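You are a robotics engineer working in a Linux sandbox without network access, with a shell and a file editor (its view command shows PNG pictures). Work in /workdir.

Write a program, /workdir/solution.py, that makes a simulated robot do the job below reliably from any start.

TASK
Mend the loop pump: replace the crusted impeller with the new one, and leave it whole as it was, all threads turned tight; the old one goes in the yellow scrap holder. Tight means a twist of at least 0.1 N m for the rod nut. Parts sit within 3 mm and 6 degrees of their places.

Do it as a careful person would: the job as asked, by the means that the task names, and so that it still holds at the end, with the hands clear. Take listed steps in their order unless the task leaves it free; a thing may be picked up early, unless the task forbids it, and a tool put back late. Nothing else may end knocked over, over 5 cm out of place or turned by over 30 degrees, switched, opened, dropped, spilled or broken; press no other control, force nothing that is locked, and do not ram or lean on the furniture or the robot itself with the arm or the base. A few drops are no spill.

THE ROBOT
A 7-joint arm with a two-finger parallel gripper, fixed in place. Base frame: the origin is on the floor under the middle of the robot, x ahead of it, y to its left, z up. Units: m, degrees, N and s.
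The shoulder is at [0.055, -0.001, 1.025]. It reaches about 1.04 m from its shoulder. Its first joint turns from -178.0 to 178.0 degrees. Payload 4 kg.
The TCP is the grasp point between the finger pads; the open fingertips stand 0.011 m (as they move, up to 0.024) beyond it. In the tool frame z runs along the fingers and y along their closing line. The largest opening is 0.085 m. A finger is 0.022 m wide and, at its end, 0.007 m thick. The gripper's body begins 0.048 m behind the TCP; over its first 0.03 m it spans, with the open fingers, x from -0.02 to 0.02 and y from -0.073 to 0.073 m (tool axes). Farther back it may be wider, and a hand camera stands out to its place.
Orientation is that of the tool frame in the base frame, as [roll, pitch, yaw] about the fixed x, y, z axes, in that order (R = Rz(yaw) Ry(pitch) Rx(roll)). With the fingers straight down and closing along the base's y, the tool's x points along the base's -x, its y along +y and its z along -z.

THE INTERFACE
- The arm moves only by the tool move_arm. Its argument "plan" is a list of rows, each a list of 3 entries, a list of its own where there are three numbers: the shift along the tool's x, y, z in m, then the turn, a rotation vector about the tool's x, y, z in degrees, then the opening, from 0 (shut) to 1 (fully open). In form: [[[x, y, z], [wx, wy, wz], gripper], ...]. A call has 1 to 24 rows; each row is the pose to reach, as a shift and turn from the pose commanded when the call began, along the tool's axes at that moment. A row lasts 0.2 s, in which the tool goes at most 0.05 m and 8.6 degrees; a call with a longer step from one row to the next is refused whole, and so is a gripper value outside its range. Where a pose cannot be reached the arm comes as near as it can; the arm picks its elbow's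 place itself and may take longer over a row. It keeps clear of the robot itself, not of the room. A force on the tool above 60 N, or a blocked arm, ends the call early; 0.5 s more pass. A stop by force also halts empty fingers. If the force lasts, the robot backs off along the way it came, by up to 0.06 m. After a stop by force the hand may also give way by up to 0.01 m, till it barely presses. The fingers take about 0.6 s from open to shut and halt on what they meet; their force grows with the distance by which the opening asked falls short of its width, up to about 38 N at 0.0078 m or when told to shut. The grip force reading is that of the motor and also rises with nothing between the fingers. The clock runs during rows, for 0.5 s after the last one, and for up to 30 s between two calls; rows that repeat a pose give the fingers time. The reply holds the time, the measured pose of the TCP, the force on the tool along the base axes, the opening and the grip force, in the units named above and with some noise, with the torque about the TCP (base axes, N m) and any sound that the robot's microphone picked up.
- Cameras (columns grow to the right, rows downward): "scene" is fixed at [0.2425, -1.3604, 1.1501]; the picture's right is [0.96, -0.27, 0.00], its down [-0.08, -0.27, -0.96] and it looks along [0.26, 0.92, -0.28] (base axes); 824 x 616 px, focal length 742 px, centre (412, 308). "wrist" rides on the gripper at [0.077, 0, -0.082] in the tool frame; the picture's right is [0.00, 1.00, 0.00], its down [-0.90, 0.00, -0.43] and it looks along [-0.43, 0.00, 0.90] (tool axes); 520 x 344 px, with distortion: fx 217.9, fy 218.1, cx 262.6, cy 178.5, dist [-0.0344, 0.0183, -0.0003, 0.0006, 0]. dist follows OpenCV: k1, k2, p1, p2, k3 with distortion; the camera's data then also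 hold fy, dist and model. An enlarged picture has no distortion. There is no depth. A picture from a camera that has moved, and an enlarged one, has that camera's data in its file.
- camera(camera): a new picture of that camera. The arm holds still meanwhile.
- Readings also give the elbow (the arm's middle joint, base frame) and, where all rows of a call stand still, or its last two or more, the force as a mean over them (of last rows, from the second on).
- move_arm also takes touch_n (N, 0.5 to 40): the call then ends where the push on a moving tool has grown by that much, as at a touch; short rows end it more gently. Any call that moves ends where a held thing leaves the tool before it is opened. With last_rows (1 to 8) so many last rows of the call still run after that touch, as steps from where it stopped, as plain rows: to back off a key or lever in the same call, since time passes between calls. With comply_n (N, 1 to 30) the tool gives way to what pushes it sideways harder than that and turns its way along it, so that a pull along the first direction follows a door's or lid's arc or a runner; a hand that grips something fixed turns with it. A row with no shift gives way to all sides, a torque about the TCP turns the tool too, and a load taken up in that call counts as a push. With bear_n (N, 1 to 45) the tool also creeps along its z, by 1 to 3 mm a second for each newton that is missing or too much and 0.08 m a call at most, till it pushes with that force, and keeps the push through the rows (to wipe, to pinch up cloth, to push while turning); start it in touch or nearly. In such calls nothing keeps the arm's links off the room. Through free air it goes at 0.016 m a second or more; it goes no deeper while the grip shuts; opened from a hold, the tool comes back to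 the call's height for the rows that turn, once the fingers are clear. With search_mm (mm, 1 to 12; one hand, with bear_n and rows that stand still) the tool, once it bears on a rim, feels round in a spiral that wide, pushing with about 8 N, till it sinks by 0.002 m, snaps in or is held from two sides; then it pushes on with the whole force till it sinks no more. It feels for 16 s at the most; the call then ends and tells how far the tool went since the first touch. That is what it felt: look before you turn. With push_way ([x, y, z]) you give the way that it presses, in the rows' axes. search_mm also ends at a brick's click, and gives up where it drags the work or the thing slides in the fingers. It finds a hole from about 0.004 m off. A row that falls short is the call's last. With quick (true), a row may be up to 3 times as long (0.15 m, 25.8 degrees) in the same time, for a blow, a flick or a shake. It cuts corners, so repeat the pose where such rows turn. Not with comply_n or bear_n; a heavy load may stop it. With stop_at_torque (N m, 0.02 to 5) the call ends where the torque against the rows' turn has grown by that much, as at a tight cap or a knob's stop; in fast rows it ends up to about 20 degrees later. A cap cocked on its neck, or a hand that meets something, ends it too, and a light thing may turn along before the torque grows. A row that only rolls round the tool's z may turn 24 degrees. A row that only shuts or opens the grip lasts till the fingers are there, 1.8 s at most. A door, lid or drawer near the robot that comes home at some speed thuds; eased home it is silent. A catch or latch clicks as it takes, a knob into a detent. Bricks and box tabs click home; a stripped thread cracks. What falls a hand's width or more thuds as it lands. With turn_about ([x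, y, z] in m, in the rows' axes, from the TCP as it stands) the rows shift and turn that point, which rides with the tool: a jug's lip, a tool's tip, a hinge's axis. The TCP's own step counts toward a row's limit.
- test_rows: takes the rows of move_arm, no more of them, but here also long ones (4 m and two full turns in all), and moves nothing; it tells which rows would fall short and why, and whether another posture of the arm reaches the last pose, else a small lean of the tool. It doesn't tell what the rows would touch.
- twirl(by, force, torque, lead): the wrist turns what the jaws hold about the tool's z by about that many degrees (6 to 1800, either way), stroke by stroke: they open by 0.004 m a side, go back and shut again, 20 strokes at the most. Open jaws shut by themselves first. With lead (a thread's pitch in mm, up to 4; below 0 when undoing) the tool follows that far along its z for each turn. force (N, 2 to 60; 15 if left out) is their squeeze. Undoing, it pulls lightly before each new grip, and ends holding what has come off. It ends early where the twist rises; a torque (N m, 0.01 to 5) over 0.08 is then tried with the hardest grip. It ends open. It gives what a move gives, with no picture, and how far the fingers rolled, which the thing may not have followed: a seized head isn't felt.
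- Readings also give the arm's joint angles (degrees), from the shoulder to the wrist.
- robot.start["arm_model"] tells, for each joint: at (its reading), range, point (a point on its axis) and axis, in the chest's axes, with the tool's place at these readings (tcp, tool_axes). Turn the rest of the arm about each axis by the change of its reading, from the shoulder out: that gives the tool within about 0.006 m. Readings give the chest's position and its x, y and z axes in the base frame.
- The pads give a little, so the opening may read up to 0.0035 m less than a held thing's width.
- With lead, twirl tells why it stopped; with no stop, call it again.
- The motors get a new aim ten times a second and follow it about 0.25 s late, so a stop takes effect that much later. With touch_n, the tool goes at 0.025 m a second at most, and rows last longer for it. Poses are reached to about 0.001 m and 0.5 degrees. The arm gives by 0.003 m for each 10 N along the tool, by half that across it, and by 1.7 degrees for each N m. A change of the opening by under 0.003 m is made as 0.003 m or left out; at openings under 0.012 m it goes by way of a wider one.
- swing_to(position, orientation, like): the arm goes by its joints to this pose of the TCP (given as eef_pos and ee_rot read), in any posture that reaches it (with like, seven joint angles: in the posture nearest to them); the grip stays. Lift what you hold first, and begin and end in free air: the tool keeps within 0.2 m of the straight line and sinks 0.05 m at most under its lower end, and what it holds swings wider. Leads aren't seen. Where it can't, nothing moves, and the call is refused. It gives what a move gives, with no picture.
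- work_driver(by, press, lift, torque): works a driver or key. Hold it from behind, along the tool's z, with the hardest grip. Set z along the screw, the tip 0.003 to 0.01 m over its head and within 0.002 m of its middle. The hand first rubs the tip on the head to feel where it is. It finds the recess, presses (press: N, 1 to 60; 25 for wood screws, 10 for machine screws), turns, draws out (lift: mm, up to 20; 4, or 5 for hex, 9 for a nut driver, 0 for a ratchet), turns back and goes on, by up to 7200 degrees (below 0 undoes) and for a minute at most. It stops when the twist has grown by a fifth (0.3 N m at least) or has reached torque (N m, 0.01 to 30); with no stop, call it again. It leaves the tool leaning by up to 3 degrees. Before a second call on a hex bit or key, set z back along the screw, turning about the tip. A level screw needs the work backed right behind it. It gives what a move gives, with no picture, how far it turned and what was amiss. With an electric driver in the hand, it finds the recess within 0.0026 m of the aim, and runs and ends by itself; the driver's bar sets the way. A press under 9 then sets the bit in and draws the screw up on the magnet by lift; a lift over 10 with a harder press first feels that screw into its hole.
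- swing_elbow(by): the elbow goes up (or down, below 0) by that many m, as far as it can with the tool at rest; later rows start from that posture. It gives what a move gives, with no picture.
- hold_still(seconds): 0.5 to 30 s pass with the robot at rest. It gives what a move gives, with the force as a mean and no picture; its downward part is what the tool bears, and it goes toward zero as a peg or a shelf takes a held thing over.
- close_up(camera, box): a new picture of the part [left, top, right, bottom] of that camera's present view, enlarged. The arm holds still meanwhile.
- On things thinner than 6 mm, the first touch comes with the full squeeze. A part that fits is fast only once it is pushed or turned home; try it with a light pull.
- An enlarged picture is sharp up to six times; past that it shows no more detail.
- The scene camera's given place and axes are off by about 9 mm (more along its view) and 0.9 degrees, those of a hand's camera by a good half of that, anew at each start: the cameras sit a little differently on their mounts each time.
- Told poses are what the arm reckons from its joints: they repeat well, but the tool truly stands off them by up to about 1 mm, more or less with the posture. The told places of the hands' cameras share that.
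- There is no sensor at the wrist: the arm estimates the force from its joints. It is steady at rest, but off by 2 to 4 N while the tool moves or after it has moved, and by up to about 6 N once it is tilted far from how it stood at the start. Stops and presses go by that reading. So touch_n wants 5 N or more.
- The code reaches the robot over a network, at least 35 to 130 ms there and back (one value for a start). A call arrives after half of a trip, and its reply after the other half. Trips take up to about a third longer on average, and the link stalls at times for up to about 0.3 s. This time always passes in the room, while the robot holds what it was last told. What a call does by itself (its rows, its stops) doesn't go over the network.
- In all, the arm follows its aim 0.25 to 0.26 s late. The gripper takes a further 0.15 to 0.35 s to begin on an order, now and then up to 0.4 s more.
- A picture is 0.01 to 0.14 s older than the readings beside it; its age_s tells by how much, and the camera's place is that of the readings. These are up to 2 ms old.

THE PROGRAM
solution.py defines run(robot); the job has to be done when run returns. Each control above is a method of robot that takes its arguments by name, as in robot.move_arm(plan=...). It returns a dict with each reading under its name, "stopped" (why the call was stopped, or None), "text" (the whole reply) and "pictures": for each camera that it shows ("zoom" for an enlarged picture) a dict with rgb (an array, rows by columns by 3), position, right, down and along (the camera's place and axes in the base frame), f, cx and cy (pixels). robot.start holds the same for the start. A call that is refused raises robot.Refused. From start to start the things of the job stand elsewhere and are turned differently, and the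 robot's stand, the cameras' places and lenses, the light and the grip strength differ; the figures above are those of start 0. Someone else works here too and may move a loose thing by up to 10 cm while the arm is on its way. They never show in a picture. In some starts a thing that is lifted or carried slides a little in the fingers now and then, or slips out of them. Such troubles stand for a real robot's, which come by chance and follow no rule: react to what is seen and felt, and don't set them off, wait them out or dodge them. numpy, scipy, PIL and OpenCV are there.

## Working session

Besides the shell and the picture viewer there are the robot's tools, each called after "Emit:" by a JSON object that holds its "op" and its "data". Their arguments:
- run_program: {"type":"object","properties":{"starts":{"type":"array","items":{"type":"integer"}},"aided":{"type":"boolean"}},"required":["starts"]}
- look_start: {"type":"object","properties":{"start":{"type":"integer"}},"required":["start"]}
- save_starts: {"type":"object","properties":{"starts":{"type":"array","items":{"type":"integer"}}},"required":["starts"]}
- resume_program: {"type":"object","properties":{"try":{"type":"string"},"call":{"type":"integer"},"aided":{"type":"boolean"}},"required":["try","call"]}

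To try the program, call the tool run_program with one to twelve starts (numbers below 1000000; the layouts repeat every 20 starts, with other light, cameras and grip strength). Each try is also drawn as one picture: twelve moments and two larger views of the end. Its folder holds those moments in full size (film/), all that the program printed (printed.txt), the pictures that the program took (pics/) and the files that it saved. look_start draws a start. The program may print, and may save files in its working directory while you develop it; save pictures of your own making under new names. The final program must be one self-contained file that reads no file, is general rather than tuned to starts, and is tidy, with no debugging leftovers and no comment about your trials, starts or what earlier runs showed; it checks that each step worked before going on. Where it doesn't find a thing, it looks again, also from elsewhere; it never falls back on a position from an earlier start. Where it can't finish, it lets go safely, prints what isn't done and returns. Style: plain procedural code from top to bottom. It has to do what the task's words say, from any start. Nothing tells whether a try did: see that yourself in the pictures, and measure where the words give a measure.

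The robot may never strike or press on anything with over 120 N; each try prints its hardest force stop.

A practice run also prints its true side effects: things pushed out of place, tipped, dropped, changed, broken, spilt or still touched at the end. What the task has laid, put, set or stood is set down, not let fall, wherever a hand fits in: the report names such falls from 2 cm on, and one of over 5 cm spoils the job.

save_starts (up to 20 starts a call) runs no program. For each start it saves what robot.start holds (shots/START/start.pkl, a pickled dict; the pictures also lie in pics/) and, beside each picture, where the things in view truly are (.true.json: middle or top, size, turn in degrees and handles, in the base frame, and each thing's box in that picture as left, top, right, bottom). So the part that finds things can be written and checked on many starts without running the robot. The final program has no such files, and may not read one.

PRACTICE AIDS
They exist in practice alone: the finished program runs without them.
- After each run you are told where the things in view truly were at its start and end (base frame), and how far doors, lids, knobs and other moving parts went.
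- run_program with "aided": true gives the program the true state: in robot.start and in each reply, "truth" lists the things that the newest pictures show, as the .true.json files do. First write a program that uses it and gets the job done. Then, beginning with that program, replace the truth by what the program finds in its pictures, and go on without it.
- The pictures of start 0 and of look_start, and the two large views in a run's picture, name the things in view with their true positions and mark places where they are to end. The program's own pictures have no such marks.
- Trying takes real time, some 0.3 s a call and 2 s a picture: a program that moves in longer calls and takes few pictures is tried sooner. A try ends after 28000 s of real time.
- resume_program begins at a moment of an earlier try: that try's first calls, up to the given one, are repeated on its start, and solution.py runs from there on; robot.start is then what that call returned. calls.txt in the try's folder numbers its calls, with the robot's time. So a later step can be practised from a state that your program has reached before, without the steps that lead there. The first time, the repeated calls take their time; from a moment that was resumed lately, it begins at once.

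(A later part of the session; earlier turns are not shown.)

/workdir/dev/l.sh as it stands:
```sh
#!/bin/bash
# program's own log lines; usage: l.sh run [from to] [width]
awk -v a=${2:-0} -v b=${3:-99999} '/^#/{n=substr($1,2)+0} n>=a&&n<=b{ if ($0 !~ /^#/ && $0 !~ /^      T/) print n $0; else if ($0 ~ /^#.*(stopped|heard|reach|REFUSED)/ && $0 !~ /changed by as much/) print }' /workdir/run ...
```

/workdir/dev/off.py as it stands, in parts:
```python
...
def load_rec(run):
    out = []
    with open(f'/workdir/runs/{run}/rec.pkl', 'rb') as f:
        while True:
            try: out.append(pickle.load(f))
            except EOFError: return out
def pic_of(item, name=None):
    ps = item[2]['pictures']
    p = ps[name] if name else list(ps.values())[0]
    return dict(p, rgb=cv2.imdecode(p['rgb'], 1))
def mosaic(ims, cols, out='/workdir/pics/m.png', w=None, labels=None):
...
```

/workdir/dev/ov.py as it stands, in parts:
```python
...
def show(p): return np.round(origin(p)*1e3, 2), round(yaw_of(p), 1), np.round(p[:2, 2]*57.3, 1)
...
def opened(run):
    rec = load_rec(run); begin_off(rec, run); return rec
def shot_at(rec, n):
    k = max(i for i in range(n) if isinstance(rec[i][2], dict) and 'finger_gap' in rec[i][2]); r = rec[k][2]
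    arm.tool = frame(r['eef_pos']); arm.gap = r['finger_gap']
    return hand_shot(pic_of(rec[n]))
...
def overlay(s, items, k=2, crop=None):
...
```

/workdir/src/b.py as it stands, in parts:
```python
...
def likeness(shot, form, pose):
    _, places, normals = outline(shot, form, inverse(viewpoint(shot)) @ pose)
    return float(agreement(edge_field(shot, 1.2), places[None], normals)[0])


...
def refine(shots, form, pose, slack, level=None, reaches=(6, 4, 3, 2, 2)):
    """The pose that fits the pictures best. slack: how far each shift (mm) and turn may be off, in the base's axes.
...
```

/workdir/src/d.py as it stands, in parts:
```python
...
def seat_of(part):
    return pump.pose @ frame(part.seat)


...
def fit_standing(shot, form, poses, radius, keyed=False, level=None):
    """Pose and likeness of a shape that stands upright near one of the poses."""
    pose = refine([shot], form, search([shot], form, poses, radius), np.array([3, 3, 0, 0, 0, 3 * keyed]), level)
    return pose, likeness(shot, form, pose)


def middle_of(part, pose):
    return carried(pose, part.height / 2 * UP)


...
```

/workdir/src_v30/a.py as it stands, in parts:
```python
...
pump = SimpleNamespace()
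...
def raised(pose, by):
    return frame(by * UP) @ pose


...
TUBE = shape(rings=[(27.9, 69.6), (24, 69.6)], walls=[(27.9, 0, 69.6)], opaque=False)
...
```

Emit:
{"op": "run_program", "data": {"starts": [2,3,7,9,13,14,15,17], "aided": true}}

```text
start 2: the program ran to its end; ended at 2556 s after 1305 calls; force stops 0; side effects: none; picture: runs/033_start2/film.png
truly, at the start (base frame, m): loop pump middle [0.343, -0.434, 0.823], turned -38.0 degrees; new impeller middle [0.449, -0.746, 0.754], turned -74.0 degrees; pump cover middle [0.344, -0.432, 0.811], turned -38.0 degrees; reservoir tube middle [0.344, -0.432, 0.856], turned -38.0 degrees; reservoir top middle [0.35, -0.424, 0.897], turned -38.0 degrees; rod nut middle [0.369, -0.4, 0.907], turned -38.0 degrees; rod nut middle [0.305, -0.426, 0.907], turned -38.0 degrees; rod nut middle [0.36, -0.469, 0.907], turned -38.0 degrees; yellow scrap holder top [0.585, -0.23, 0.744], turned -90.0 degrees; drip towel middle [0.37, -0.177, 0.76], its own corners [[0.311, -0.149, 0.741], [0.344, -0.263, 0.741], [0.413, -0.271, 0.741], [0.466, -0.062, 0.742]], 29% lying open
truly, at the end (base frame, m): loop pump middle [0.343, -0.435, 0.823], turned -38.0 degrees; pump cover middle [0.345, -0.433, 0.811], turned -78.0 degrees; reservoir tube middle [0.345, -0.433, 0.856], turned 31.0 degrees; reservoir top middle [0.351, -0.426, 0.897], turned -38.0 degrees; rod nut middle [0.338, -0.377, 0.758], turned 166.0 degrees; rod nut middle [0.305, -0.427, 0.907], turned -55.0 degrees; rod nut middle [0.36, -0.47, 0.907], turned -60.0 degrees; crusted impeller middle [0.583, -0.232, 0.754], turned -89.0 degrees; yellow scrap holder top [0.585, -0.23, 0.744], turned -90.0 degrees; drip towel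 middle [0.37, -0.177, 0.76], its own corners [[0.311, -0.149, 0.741], [0.344, -0.263, 0.741], [0.413, -0.271, 0.741], [0.466, -0.062, 0.742]], 29% lying open; leaflet middle [0.692, -0.531, 0.873], turned -99.0 degrees
Stopped: eight tries at it came to nothing. Not done: run down the rod nut; tighten the rod nut; tighten the rod nut; tighten the rod nut; look the pump over in its place

start 3: the program ran to its end; ended at 672 s after 326 calls; force stops 0; side effects: rod nut on the floor; picture: runs/033_start3/film.png
truly, at the start (base frame, m): loop pump middle [0.377, -0.432, 0.823], turned -174.0 degrees; new impeller middle [0.519, -0.679, 0.754], turned -71.0 degrees; pump cover middle [0.378, -0.434, 0.811], turned -174.0 degrees; reservoir tube middle [0.378, -0.434, 0.856], turned -174.0 degrees; reservoir top middle [0.379, -0.444, 0.897], turned -174.0 degrees; rod nut middle [0.382, -0.474, 0.907], turned -174.0 degrees; rod nut middle [0.41, -0.411, 0.907], turned -174.0 degrees; rod nut middle [0.341, -0.418, 0.907], turned -174.0 degrees; yellow scrap holder top [0.635, -0.13, 0.744], turned -90.0 degrees
truly, at the end (base frame, m): loop pump middle [0.377, -0.432, 0.823], turned -174.0 degrees; new impeller middle [0.48, -0.52, 0.75], turned -153.0 degrees; pump cover middle [0.378, -0.435, 0.811], turned -174.0 degrees; reservoir tube middle [0.378, -0.435, 0.856], turned -174.0 degrees; reservoir top middle [0.379, -0.444, 0.897], turned -174.0 degrees; rod nut middle [0.41, -0.411, 0.907], turned -174.0 degrees; rod nut middle [0.341, -0.419, 0.907], turned -174.0 degrees; yellow scrap holder top [0.635, -0.13, 0.744], turned -90.0 degrees; blue spares tray middle [0.542, -0.69, 0.746], turned -71.0 degrees
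Stopped: eight tries at it came to nothing. Not done: take off the rod nut; take off the rod nut; take off the rod nut; take off the reservoir top; take off the reservoir tube; take off the pump cover; take off the crusted impeller; fit the new impeller; fit the pump cover; fit the reservoir tube; fit the reservoir top; run down the rod nut; run down the rod nut; run down the rod nut; tighten the rod nut; tighten the rod nut; tighten the rod nut; look the pump over in its place

start 7: the program ran to its end; ended at 1535 s after 843 calls; force stops 0; side effects: none; picture: runs/033_start7/film.png
truly, at the start (base frame, m): loop pump middle [0.413, -0.276, 0.823], turned -138.0 degrees; new impeller middle [0.465, -0.6, 0.754], turned -78.0 degrees; pump cover middle [0.415, -0.278, 0.811], turned -138.0 degrees; reservoir tube middle [0.415, -0.278, 0.856], turned -138.0 degrees; reservoir top middle [0.421, -0.286, 0.897], turned -138.0 degrees; rod nut middle [0.441, -0.308, 0.907], turned -138.0 degrees; rod nut middle [0.427, -0.24, 0.907], turned -138.0 degrees; rod nut middle [0.375, -0.287, 0.907], turned -138.0 degrees; yellow scrap holder top [0.585, -0.08, 0.744], turned -90.0 degrees; drip towel middle [0.37, -0.027, 0.76], its own corners [[0.311, 0.001, 0.741], [0.344, -0.113, 0.741], [0.413, -0.121, 0.741], [0.466, 0.088, 0.742]], 29% lying open
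truly, at the end (base frame, m): loop pump middle [0.413, -0.275, 0.823], turned -139.0 degrees; pump cover middle [0.415, -0.278, 0.811], turned -138.0 degrees; reservoir tube middle [0.415, -0.278, 0.856], turned -143.0 degrees; reservoir top middle [0.422, -0.285, 0.897], turned -138.0 degrees; rod nut middle [0.441, -0.307, 0.907], turned -73.0 degrees; rod nut middle [0.428, -0.24, 0.907], turned 7.0 degrees; rod nut middle [0.376, -0.285, 0.907], turned -137.0 degrees; crusted impeller middle [0.581, -0.084, 0.754], turned -91.0 degrees; yellow scrap holder top [0.585, -0.08, 0.744], turned -90.0 degrees; drip towel middle [0.37, -0.027, 0.76], its own corners [[0.311, 0.001, 0.741], [0.344, -0.113, 0.741], [0.413, -0.121, 0.741], [0.466, 0.088, 0.742]], 29% lying open; leaflet middle [0.804, -0.29, 0.873], turned -98.0 degrees
The new impeller is in, the pump is whole and tight, and the old impeller is in the scrap holder.

start 9: the program ran to its end; ended at 1390 s after 754 calls; force stops 0; side effects: none; picture: runs/033_start9/film.png
truly, at the start (base frame, m): loop pump middle [0.515, -0.451, 0.823], turned -61.0 degrees; new impeller middle [0.533, -0.799, 0.754], turned -60.0 degrees; pump cover middle [0.518, -0.45, 0.811], turned -61.0 degrees; reservoir tube middle [0.518, -0.45, 0.856], turned -61.0 degrees; reservoir top middle [0.526, -0.445, 0.897], turned -61.0 degrees; rod nut middle [0.553, -0.43, 0.907], turned -61.0 degrees; rod nut middle [0.483, -0.429, 0.907], turned -61.0 degrees; rod nut middle [0.517, -0.49, 0.907], turned -61.0 degrees; yellow scrap holder top [0.635, -0.23, 0.744], turned -90.0 degrees
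truly, at the end (base frame, m): loop pump middle [0.516, -0.452, 0.823], turned -60.0 degrees; pump cover middle [0.518, -0.45, 0.812], turned -71.0 degrees; reservoir tube middle [0.518, -0.451, 0.856], turned 36.0 degrees; reservoir top middle [0.527, -0.446, 0.898], turned -60.0 degrees; rod nut middle [0.341, -0.4, 0.748], turned 110.0 degrees; rod nut middle [0.724, -0.283, 0.749], turned 71.0 degrees; rod nut middle [0.518, -0.49, 0.907], turned -50.0 degrees; crusted impeller middle [0.633, -0.232, 0.754], turned -89.0 degrees; yellow scrap holder top [0.635, -0.23, 0.744], turned -90.0 degrees; leaflet middle [0.815, -0.443, 0.873], turned -99.0 degrees; drip towel middle [0.42, -0.177, 0.76], its own corners [[0.361, -0.149, 0.741], [0.394, -0.263, 0.741], [0.463, -0.271, 0.741], [0.516, -0.062, 0.742]], 29% lying open
Stopped: the hand cannot get at the rod nut. Not done: run down the rod nut; run down the rod nut; tighten the rod nut; tighten the rod nut; tighten the rod nut; look the pump over in its place

start 13: the program ran to its end; ended at 3112 s after 1331 calls; force stops 0; side effects: none; picture: runs/033_start13/film.png
truly, at the start (base frame, m): loop pump middle [0.433, -0.376, 0.823], turned -167.0 degrees; new impeller middle [0.456, -0.673, 0.754], turned -126.0 degrees; pump cover middle [0.433, -0.379, 0.811], turned -167.0 degrees; reservoir tube middle [0.433, -0.379, 0.856], turned -167.0 degrees; reservoir top middle [0.435, -0.388, 0.897], turned -167.0 degrees; rod nut middle [0.443, -0.418, 0.907], turned -167.0 degrees; rod nut middle [0.462, -0.351, 0.907], turned -167.0 degrees; rod nut middle [0.395, -0.367, 0.907], turned -167.0 degrees; yellow scrap holder top [0.585, -0.13, 0.744], turned -90.0 degrees
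truly, at the end (base frame, m): loop pump middle [0.433, -0.376, 0.823], turned -167.0 degrees; pump cover middle [0.433, -0.379, 0.811], turned -69.0 degrees; reservoir tube middle [0.479, -0.347, 0.852], turned 112.0 degrees; reservoir top middle [0.483, -0.53, 0.752], turned -167.0 degrees; rod nut middle [0.31, -0.401, 0.748], turned -114.0 degrees; rod nut middle [0.52, -0.279, 0.748], turned -147.0 degrees; rod nut middle [0.36, -0.49, 0.748], turned -29.0 degrees; crusted impeller middle [0.583, -0.131, 0.754], turned -90.0 degrees; yellow scrap holder top [0.585, -0.13, 0.744], turned -90.0 degrees; leaflet middle [0.712, -0.335, 0.873], turned -103.0 degrees; drip towel middle [0.371, -0.076, 0.758], its own corners [[0.311, -0.049, 0.741], [0.339, -0.163, 0.741], [0.413, -0.16, 0.741], [0.466, 0.038, 0.742]], 29% lying open; blue spares tray middle [0.46, -0.699, 0.746], turned -126.0 degrees
Stopped: eight tries at it came to nothing. Not done: fit the reservoir tube; fit the reservoir top; run down the rod nut; run down the rod nut; run down the rod nut; tighten the rod nut; tighten the rod nut; tighten the rod nut; look the pump over in its place

start 14: the program ran to its end; ended at 2789 s after 1235 calls; force stops 0; side effects: none; picture: runs/033_start14/film.png
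truly, at the start (base frame, m): loop pump middle [0.527, -0.481, 0.823], turned -110.0 degrees; new impeller middle [0.415, -0.697, 0.754], turned -71.0 degrees; pump cover middle [0.53, -0.482, 0.811], turned -110.0 degrees; reservoir tube middle [0.53, -0.482, 0.856], turned -110.0 degrees; reservoir top middle [0.539, -0.485, 0.897], turned -110.0 degrees; rod nut middle [0.568, -0.495, 0.907], turned -110.0 degrees; rod nut middle [0.523, -0.442, 0.907], turned -110.0 degrees; rod nut middle [0.499, -0.508, 0.907], turned -110.0 degrees; yellow scrap holder top [0.585, -0.18, 0.744], turned -90.0 degrees
truly, at the end (base frame, m): loop pump middle [0.502, -0.452, 0.823], turned -110.0 degrees; pump cover middle [0.505, -0.453, 0.811], turned -110.0 degrees; reservoir tube middle [0.505, -0.453, 0.856], turned -110.0 degrees; reservoir top middle [0.514, -0.457, 0.897], turned -110.0 degrees; rod nut middle [0.498, -0.406, 0.923], turned -111.0 degrees; rod nut middle [0.498, -0.414, 0.907], turned -113.0 degrees; rod nut middle [0.474, -0.479, 0.907], turned -98.0 degrees; crusted impeller middle [0.582, -0.183, 0.754], turned -89.0 degrees; yellow scrap holder top [0.585, -0.18, 0.744], turned -90.0 degrees; leaflet middle [0.805, -0.345, 0.873], turned -105.0 degrees; blue spares tray middle [0.438, -0.708, 0.746], turned -71.0 degrees; drip towel middle [0.37, -0.127, 0.76], its own corners [[0.311, -0.099, 0.741], [0.344, -0.213, 0.741], [0.413, -0.221, 0.741], [0.466, -0.012, 0.742]], 29% lying open
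Stopped: eight tries at it came to nothing. Not done: run down the rod nut; tighten the rod nut; tighten the rod nut; tighten the rod nut; look the pump over in its place

start 15: the program ran to its end; ended at 1706 s after 934 calls; force stops 0; side effects: none; picture: runs/033_start15/film.png
truly, at the start (base frame, m): loop pump middle [0.433, -0.312, 0.823], turned -102.0 degrees; new impeller middle [0.411, -0.667, 0.754], turned -108.0 degrees; pump cover middle [0.436, -0.312, 0.811], turned -102.0 degrees; reservoir tube middle [0.436, -0.312, 0.856], turned -102.0 degrees; reservoir top middle [0.446, -0.315, 0.897], turned -102.0 degrees; rod nut middle [0.475, -0.321, 0.907], turned -102.0 degrees; rod nut middle [0.424, -0.274, 0.907], turned -102.0 degrees; rod nut middle [0.409, -0.342, 0.907], turned -102.0 degrees; yellow scrap holder top [0.585, -0.13, 0.744], turned -90.0 degrees
truly, at the end (base frame, m): loop pump middle [0.433, -0.312, 0.823], turned -102.0 degrees; pump cover middle [0.436, -0.313, 0.811], turned 157.0 degrees; reservoir tube middle [0.436, -0.313, 0.856], turned -102.0 degrees; reservoir top middle [0.445, -0.315, 0.897], turned -102.0 degrees; rod nut middle [0.474, -0.321, 0.907], turned -132.0 degrees; rod nut middle [0.423, -0.274, 0.907], turned 138.0 degrees; rod nut middle [0.408, -0.342, 0.907], turned -139.0 degrees; crusted impeller middle [0.584, -0.136, 0.754], turned -179.0 degrees; yellow scrap holder top [0.585, -0.13, 0.744], turned -90.0 degrees; leaflet middle [0.663, -0.425, 0.873], turned -85.0 degrees; drip towel middle [0.37, -0.077, 0.76], its own corners [[0.311, -0.049, 0.741], [0.344, -0.163, 0.741], [0.413, -0.171, 0.741], [0.466, 0.038, 0.742]], 29% lying open
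The new impeller is in, the pump is whole and tight, and the old impeller is in the scrap holder.

start 17: the program ran to its end; ended at 826 s after 361 calls; force stops 0; side effects: rod nut on the floor; picture: runs/033_start17/film.png
truly, at the start (base frame, m): loop pump middle [0.368, -0.515, 0.823], turned -40.0 degrees; new impeller middle [0.464, -0.701, 0.754], turned -116.0 degrees; pump cover middle [0.369, -0.513, 0.811], turned -40.0 degrees; reservoir tube middle [0.369, -0.513, 0.856], turned -40.0 degrees; reservoir top middle [0.376, -0.505, 0.897], turned -40.0 degrees; rod nut middle [0.395, -0.482, 0.907], turned -40.0 degrees; rod nut middle [0.33, -0.506, 0.907], turned -40.0 degrees; rod nut middle [0.383, -0.55, 0.907], turned -40.0 degrees; yellow scrap holder top [0.635, -0.18, 0.744], turned -90.0 degrees
truly, at the end (base frame, m): loop pump middle [0.368, -0.515, 0.823], turned -40.0 degrees; new impeller middle [0.31, -0.631, 0.75], turned -76.0 degrees; pump cover middle [0.369, -0.513, 0.811], turned -40.0 degrees; reservoir tube middle [0.369, -0.513, 0.856], turned -40.0 degrees; reservoir top middle [0.376, -0.505, 0.897], turned -40.0 degrees; rod nut middle [0.33, -0.505, 0.907], turned -40.0 degrees; rod nut middle [0.383, -0.55, 0.907], turned -40.0 degrees; blue spares tray middle [0.472, -0.725, 0.746], turned -116.0 degrees
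Stopped: eight tries at it came to nothing. Not done: take off the rod nut; take off the rod nut; take off the rod nut; take off the reservoir top; take off the reservoir tube; take off the pump cover; take off the crusted impeller; fit the new impeller; fit the pump cover; fit the reservoir tube; fit the reservoir top; run down the rod nut; run down the rod nut; run down the rod nut; tighten the rod nut; tighten the rod nut; tighten the rod nut; look the pump over in its place
```

```bash
cd /workdir; python3 dev/dr.py 033 | cut -c1-420
```

```text
== 033_start13
  #120 rod-nut T(z9,t90) s0.15 s0.16 s0.64 [90-0 l30 r-2 0.73] [90-90 l-40 r14 0.65] [0-0 l0 r8 0.71] .
 REALSLIP ON OK
  #484 pump-cove ON T(z18,t177) s0.77 [180-0 l-0 r-19 0.87] [180-90 l-40 r10 0.83] [90-0 l0 r39 0.83] [90-90 l-35 r38 0.88] [0-0 l0 r38 0.8] OK
  #652 rese-tube ON T(z111,t10) s0.21 s0.2 s0.0 s0.22 s0.27 s0.14 s0.34 s0.27 s0.28 s0.0 ON AGAIN#756 s0.11 s0.19 s0.17 s0.19 s0.34 s0.34 s0.19 s0.46 s0.14 s0.0 [90-0 l-0 r-15 0.16] s0.21 s0.24 s0.25 s0.2 s0.26 s0.0 s0.12 s0.35 s0.26 s0.45 ON AGAIN#946 s0.23 s0.0 s0.23 s0.36 s0.21 s0.19 s0.15 s0.23 s0.2 s0.43 ON AGAIN#1040 s0.17 s0.1 s0.32 s0.29 s0.21 s0.19 s0.19 s0.19 s0.29 s0.42 ON AGAIN#1136 s0.37 s0.25 s0.19 s0.1
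== 033_start14
  #141 rod-nut T(z8,t0) s0.64 [0-0 l-0 r12 0.56] .
  #455 rese-top T(z12,t0) s0.75 [0-0 l-0 r23 0.08] s0.75 [0-0 l-0 r10 0.73] OK
  #665 rod-nut T(z183,t0) s0.19 s0.17 s0.21 s0.16 s0.17 s0.3 s0.21 s0.0 ON AGAIN#749 s0.26 s0.17 s0.16 s0.14 s0.16 s0.28 s0.18 ON AGAIN#825 s0.23 s0.17 s0.17 s0.19 s0.15 s0.0 ON AGAIN#893 s0.27 s0.19 s0.16 s0.2 s0.16 s0.21 s0.2 ON AGAIN#968 s0.27 s0.13 s0.26 s0.17 s0.24 s0.23 s0.26 s0.17 s0.0 ON AGAIN#1059 s0.2 s0.26 s0.18 s0.17 s0.18 s0.15 s0.0 ON AGAIN#1135 s0.12 s0.11 s0.11 s0.1 s0.08 s0.13 s0.14 s0.16 s0.08 s0.0 
== 033_start15
  #129 rod-nut T(z8,t0) s0.63 [0-0 l0 r11 0.71] .
  #230 rod-nut T(z8,t0) s0.67 [0-0 l-0 r8 0.61] .
  #383 pump-cove ON T(z16,t0) [0-0 l0 r19 0.77] .
 s0.83 OK
  #564 rod-nut T(z9,t90) s0.59 [90-0 l-10 r14 0.73] [90-90 l-40 r25 0.67] [0-0 l-0 r15 0.68] OK
  #719 rod-nut T(z8,t0) s0.65 [0-0 l-0 r29 0.61] OK
 end #934
== 033_start17
  #123 rod-nut T(z-732,t180) s0.24 s0.19 AGAIN#152 s0.21 s0.16 AGAIN#181 s0.25 s0.34 s0.2 s0.17 AGAIN#226 s0.23 s0.17 AGAIN#255 s0.23 s0.17 AGAIN#284 s0.34 s0.24 s0.24 s0.17 AGAIN#329 s0.24 s0.19 AGAIN#358 GAVE UP Stuck: Traceback (most recent call last): <run_path>.Stuck: eight tries at it came to nothing end #361
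== 033_start2
 AGAIN#50 s0.8
  #150 rod-nut T(z8,t0) s0.63 [0-0 l10 r-7 0.76] [0-0 l-0 r10 0.85] .
 REALSLIP s0.87 OK
  #531 pump-cove T(z16,t0) s0.84 [0-0 l0 r8 0.78] SLID OK
  #585 rese-tube T(z28,t90) s0.6 [90-0 l0 r15 0.65] [90-0 l-0 r24 0.59] [90-90 l-35 r8 0.62] [0-0 l0 r10 0.66] OK
  #734 rod-nut T(z9,t90) s0.69 [90-0 l-30 r8 0.55] [90-90 l-35 r8 0.63] [0-0 l0 r53 0.64]
  #820 rod-nut T(z8,t0) s0.21 s0.62 [0-0 l-0 r53 0.65] OK
  #995 rod-nut ON T(z18,t0) s0.28 s0.54 [0-0 l43 r-11 0.9] met met AGAIN#1045 s0.56 s0.22 s0.21 s0.26 s0.54 ON AGAIN#1104 s0.54 s0.2 s0.27 s0.2 s0.0 [0-0 l-28 r-11 0.55] met met AGAIN#1164 s0.56 s0.2 s0.26 s0.28 s0.19 s0.54 ON AGAIN#1231 s0.56 s0.24 s0.26 s0.2 s0.0 met met AGAIN#1287 met met AGAIN#1302 GAVE UP Stuck: Traceback (most recent call last): <run_path>.Stuck: eight tries at it came to nothing end #1305
== 033_start3
  #120 rod-nut T(z-731,t90) s0.25 s0.17 AGAIN#149 s0.24 s0.18 AGAIN#178 s0.21 s0.18 AGAIN#207 s0.22 s0.17 AGAIN#236 s0.25 s0.17 AGAIN#265 s0.25 s0.17 AGAIN#294 s0.26 s0.18 AGAIN#323 GAVE UP Stuck: Traceback (most recent call last): <run_path>.Stuck: eight tries at it came to nothing end #326
== 033_start7
  #120 rod-nut T(z8,t0) s0.61 [0-0 l-0 r6 0.85] .
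 REALSLIP ON
  #345 rese-tube ON T(z116,t0) [0-0 l0 r15 0.68] .
  #502 rod-nut T(z8,t0) s0.67 [0-0 l0 r16 0.79] OK
  #604 rod-nut T(z8,t0) s0.47 s0.64 [0-0 l25 r9 0.93] [0-0 l0 r20 0.69] OK
 end #843
== 033_start9
  #120 rod-nut T(z9,t90) s0.28 s0.63 [90-0 l20 r7 0.65] [90-90 l-35 r12 0.7] [0-0 l0 r44 0.53] .
  #427 new-impe T(z10,t0) s0.83 [0-0 l0 r12 0.82] OK
  #481 pump-cove T(z16,t0) s0.84 [0-0 l-0 r9 0.72] OK
  #535 rese-tube T(z28,t90) s0.65 [90-0 l20 r-3 0.6] [90-90 l-35 r27 0.63] [0-0 l-0 r19 0.64] OK
  #725 rod-nut T(z9,t90) s0.29 s0.66 GAVE UP Stuck:  line 1623, in run <run_path>.Stuck: the hand cannot get at the rod nut end #754
```

```bash
cd /workdir/dev; bash l.sh 033_start9 725 760 140 | head -5; grep "bench \[" ../runs/033_start9/log.txt ../runs/033_start2/log.txt; bash l.sh 033_start2 1005 1046 140;  bash l.sh 033_start2 1150 1165 140; bash l.sh 033_start2 1270 1305 140 | head -12; python3 - <<'E'
from off import *
ims = []; names = []
for run, at in (('033_start9', 752), ('033_start2', 1030), ('033_start2', 1042), ('033_start2', 1162)):
    rec = load_rec(run); ups = [n for n in range(at) if rec[n][0] == 'close_up']
    for n in ups[-2:] if at in (752, 1030) else ups[-1:]: ims.append(pic_of(rec[n])['rgb']); names.append(n)
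mosaic(ims, 3, labels=names)
E
```

```text
#725 move_ t1331.4 0.4777 -0.4579 0.957 | -179.9 -0.2 54.4 F 0.1 0.5 -1.0 Mz -0.05 g 0.0316 0.0 j7 103.9 ['heard: thud']
725 DROPPED rod nut [0.478 -0.458 0.957]
725 AGAIN True
727STEP do_up ['rod nut']
746 seek [0.542 -0.367 0.74 ] ([528.62, -387.34, 748.38]), 31.0, 64.0) 0.29
../runs/033_start9/log.txt:  bench [ 0.478 -0.51   0.74 ] [-0.     0.685] 1479 108
../runs/033_start2/log.txt:  bench [ 0.428 -0.517  0.74 ] [0.152 0.678] 1305 142
1005 nut [364.62 -400.67 904.31] 0.16 rise 4.98 seen 5.23 moved [-4.93 1.18]
1005 AGAIN False
1007STEP do_up ['rod nut']
1026 seek [0.575 -0.256 0.74 ] ([565.75, -267.48, 745.72]), 178.6, 57.0) 0.28
1034 seek [0.332 -0.379 0.74 ] ([339.5 , -377.09, 748.33]), 52.0, 0.0) 0.54
1040 part rod nut 0 turn 0 way -128 [0. 43.] -11.0 0.02 ([338.24, -377.32, 748.33]), 52.0, 0.0) 0.9
1042 met something 13.9411
1044 met something 14.8411
1045 AGAIN False
1153 seek [0.369 -0.402 0.74 ] ([376.07, -412.39, 740.33]), 52.0, 0.0) 0.0
1159 part rod nut 0 turn 0 way 67 [0. -28.] -11.0 0.02 ([337.26, -379.75, 748.33]), 52.0, 0.0) 0.55
1161 met something 15.4451
1163 met something 16.2451
1164 AGAIN False
1274 seek [0.576 -0.253 0.74 ] ([563.34, -266.74, 747.07]), -173.2, 51.0) 0.2
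1280 seek [0.37 -0.402 0.74 ] ([376.18, -412.57, 740.33]), 51.9, 0.0) 0.0
1284 met something 89.8906
1286 met something 92.7906
1287 AGAIN False
1289STEP do_up ['rod nut']
1299 met something 84.1727
1301 met something 84.1727
1302 AGAIN False
1304GAVE UP Stuck: Traceback (most recent call last):
1304 File "solution.py", line 1623, in run
1304 persist(*step)
```

View /workdir/pics/m.png

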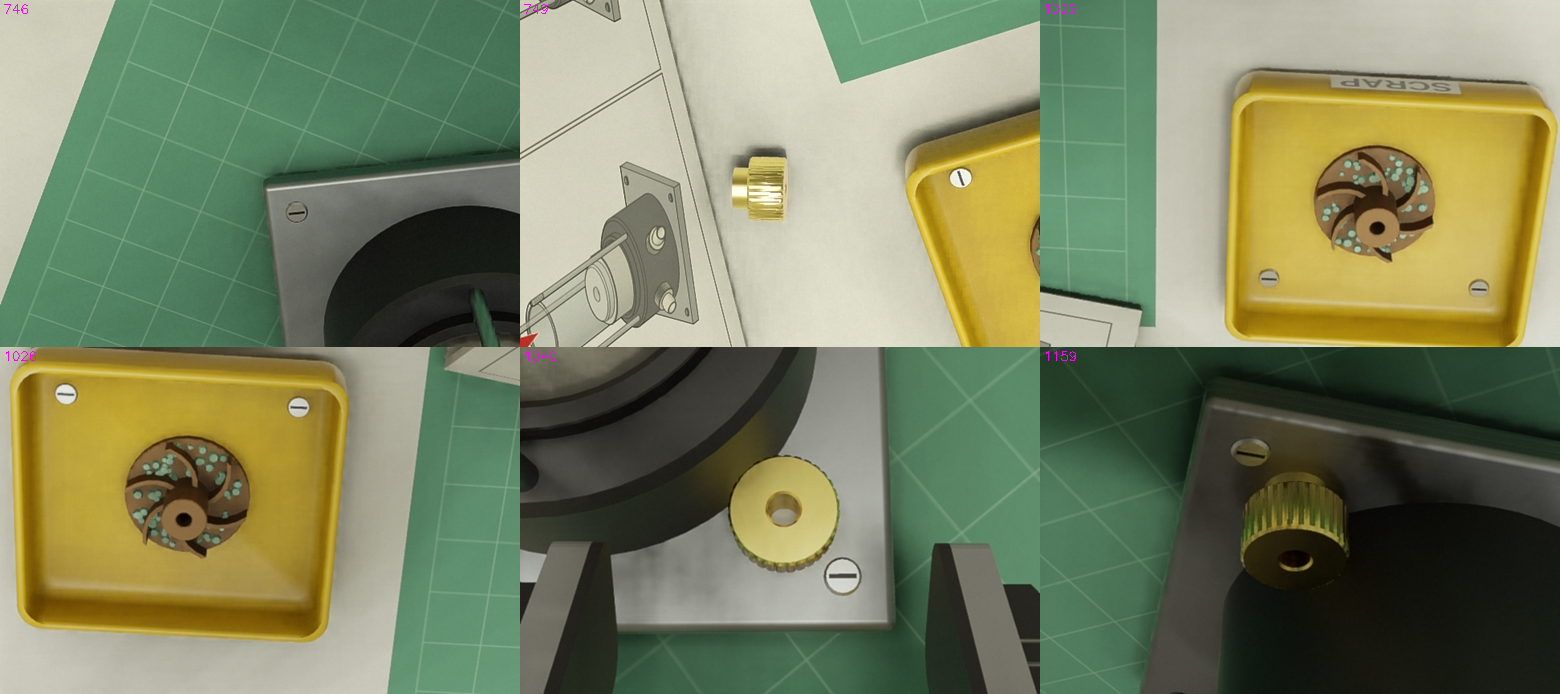

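```bash
cd /workdir/dev; bash l.sh 033_start13 652 760 140 | grep -v seek; cat > t32.py <<'E'
from ov import *
rec = opened('033_start13')
ups = [n for n in range(652, 757) if rec[n][0] == 'close_up']
ims = []
for n in [ups[0], ups[-1]]:
    s = shot_at(rec, n)
    t = time.time()
    pose, score = fit_standing(s, TUBE, [raised(seat_of(pump.tube), dz) for dz in (-0.006, 0, 0.006)], 0.07)
    p2 = pose
    for reaches in ((14, 10, 8, 6), (8, 6, 4, 3, 2, 2)):
        p2 = refine([s], TUBE, p2, np.array([4, 4, 4, 10, 10, 0]), reaches=reaches)
    print(n, show(pose), score, show(p2), likeness(s, TUBE, p2), middle_of(pump.tube, p2).round(4), time.time() - t)
    ims += [overlay(s, [(TUBE, pose)], 1), overlay(s, [(TUBE, p2)], 1)]
for n in ups[1:3]: ims.append(pic_of(rec[n])['rgb'])
mosaic(ims, 3)
E
python3 t32.py
```

```text
652 DROPPED reservoir tube [0.435 -0.377 0.998]
652 AGAIN True
654STEP install ['reservoir tube']
654 ON PUMP?
657 pump ([432.81, -379.11, 739.82]), -76.9, 0.0) 0.71
660 AGAIN False
662STEP install ['reservoir tube']
750 ON PUMP?
753 pump ([432.84, -378.88, 739.82]), -76.9, 0.0) 0.71
756 AGAIN False
758STEP install ['reservoir tube']
657 (array([ 463.57, -386.99,  826.82]), -76.6, array([0., 0.])) 0.546472043354775 (array([ 450.24, -371.05,  827.52]), -77.8, array([ 10.4, -14.1])) 0.6496796156811318 [ 0.4566 -0.3797  0.8608] 0.24247527122497559
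753 (array([ 463.15, -389.07,  826.82]), -76.6, array([0., 0.])) 0.5831637563120652 (array([ 471.91, -383.29,  832.64]), -76.7, array([-6.7, -4.7])) 0.6277012169755319 [ 0.4678 -0.3861  0.8673] 0.17109060287475586
```

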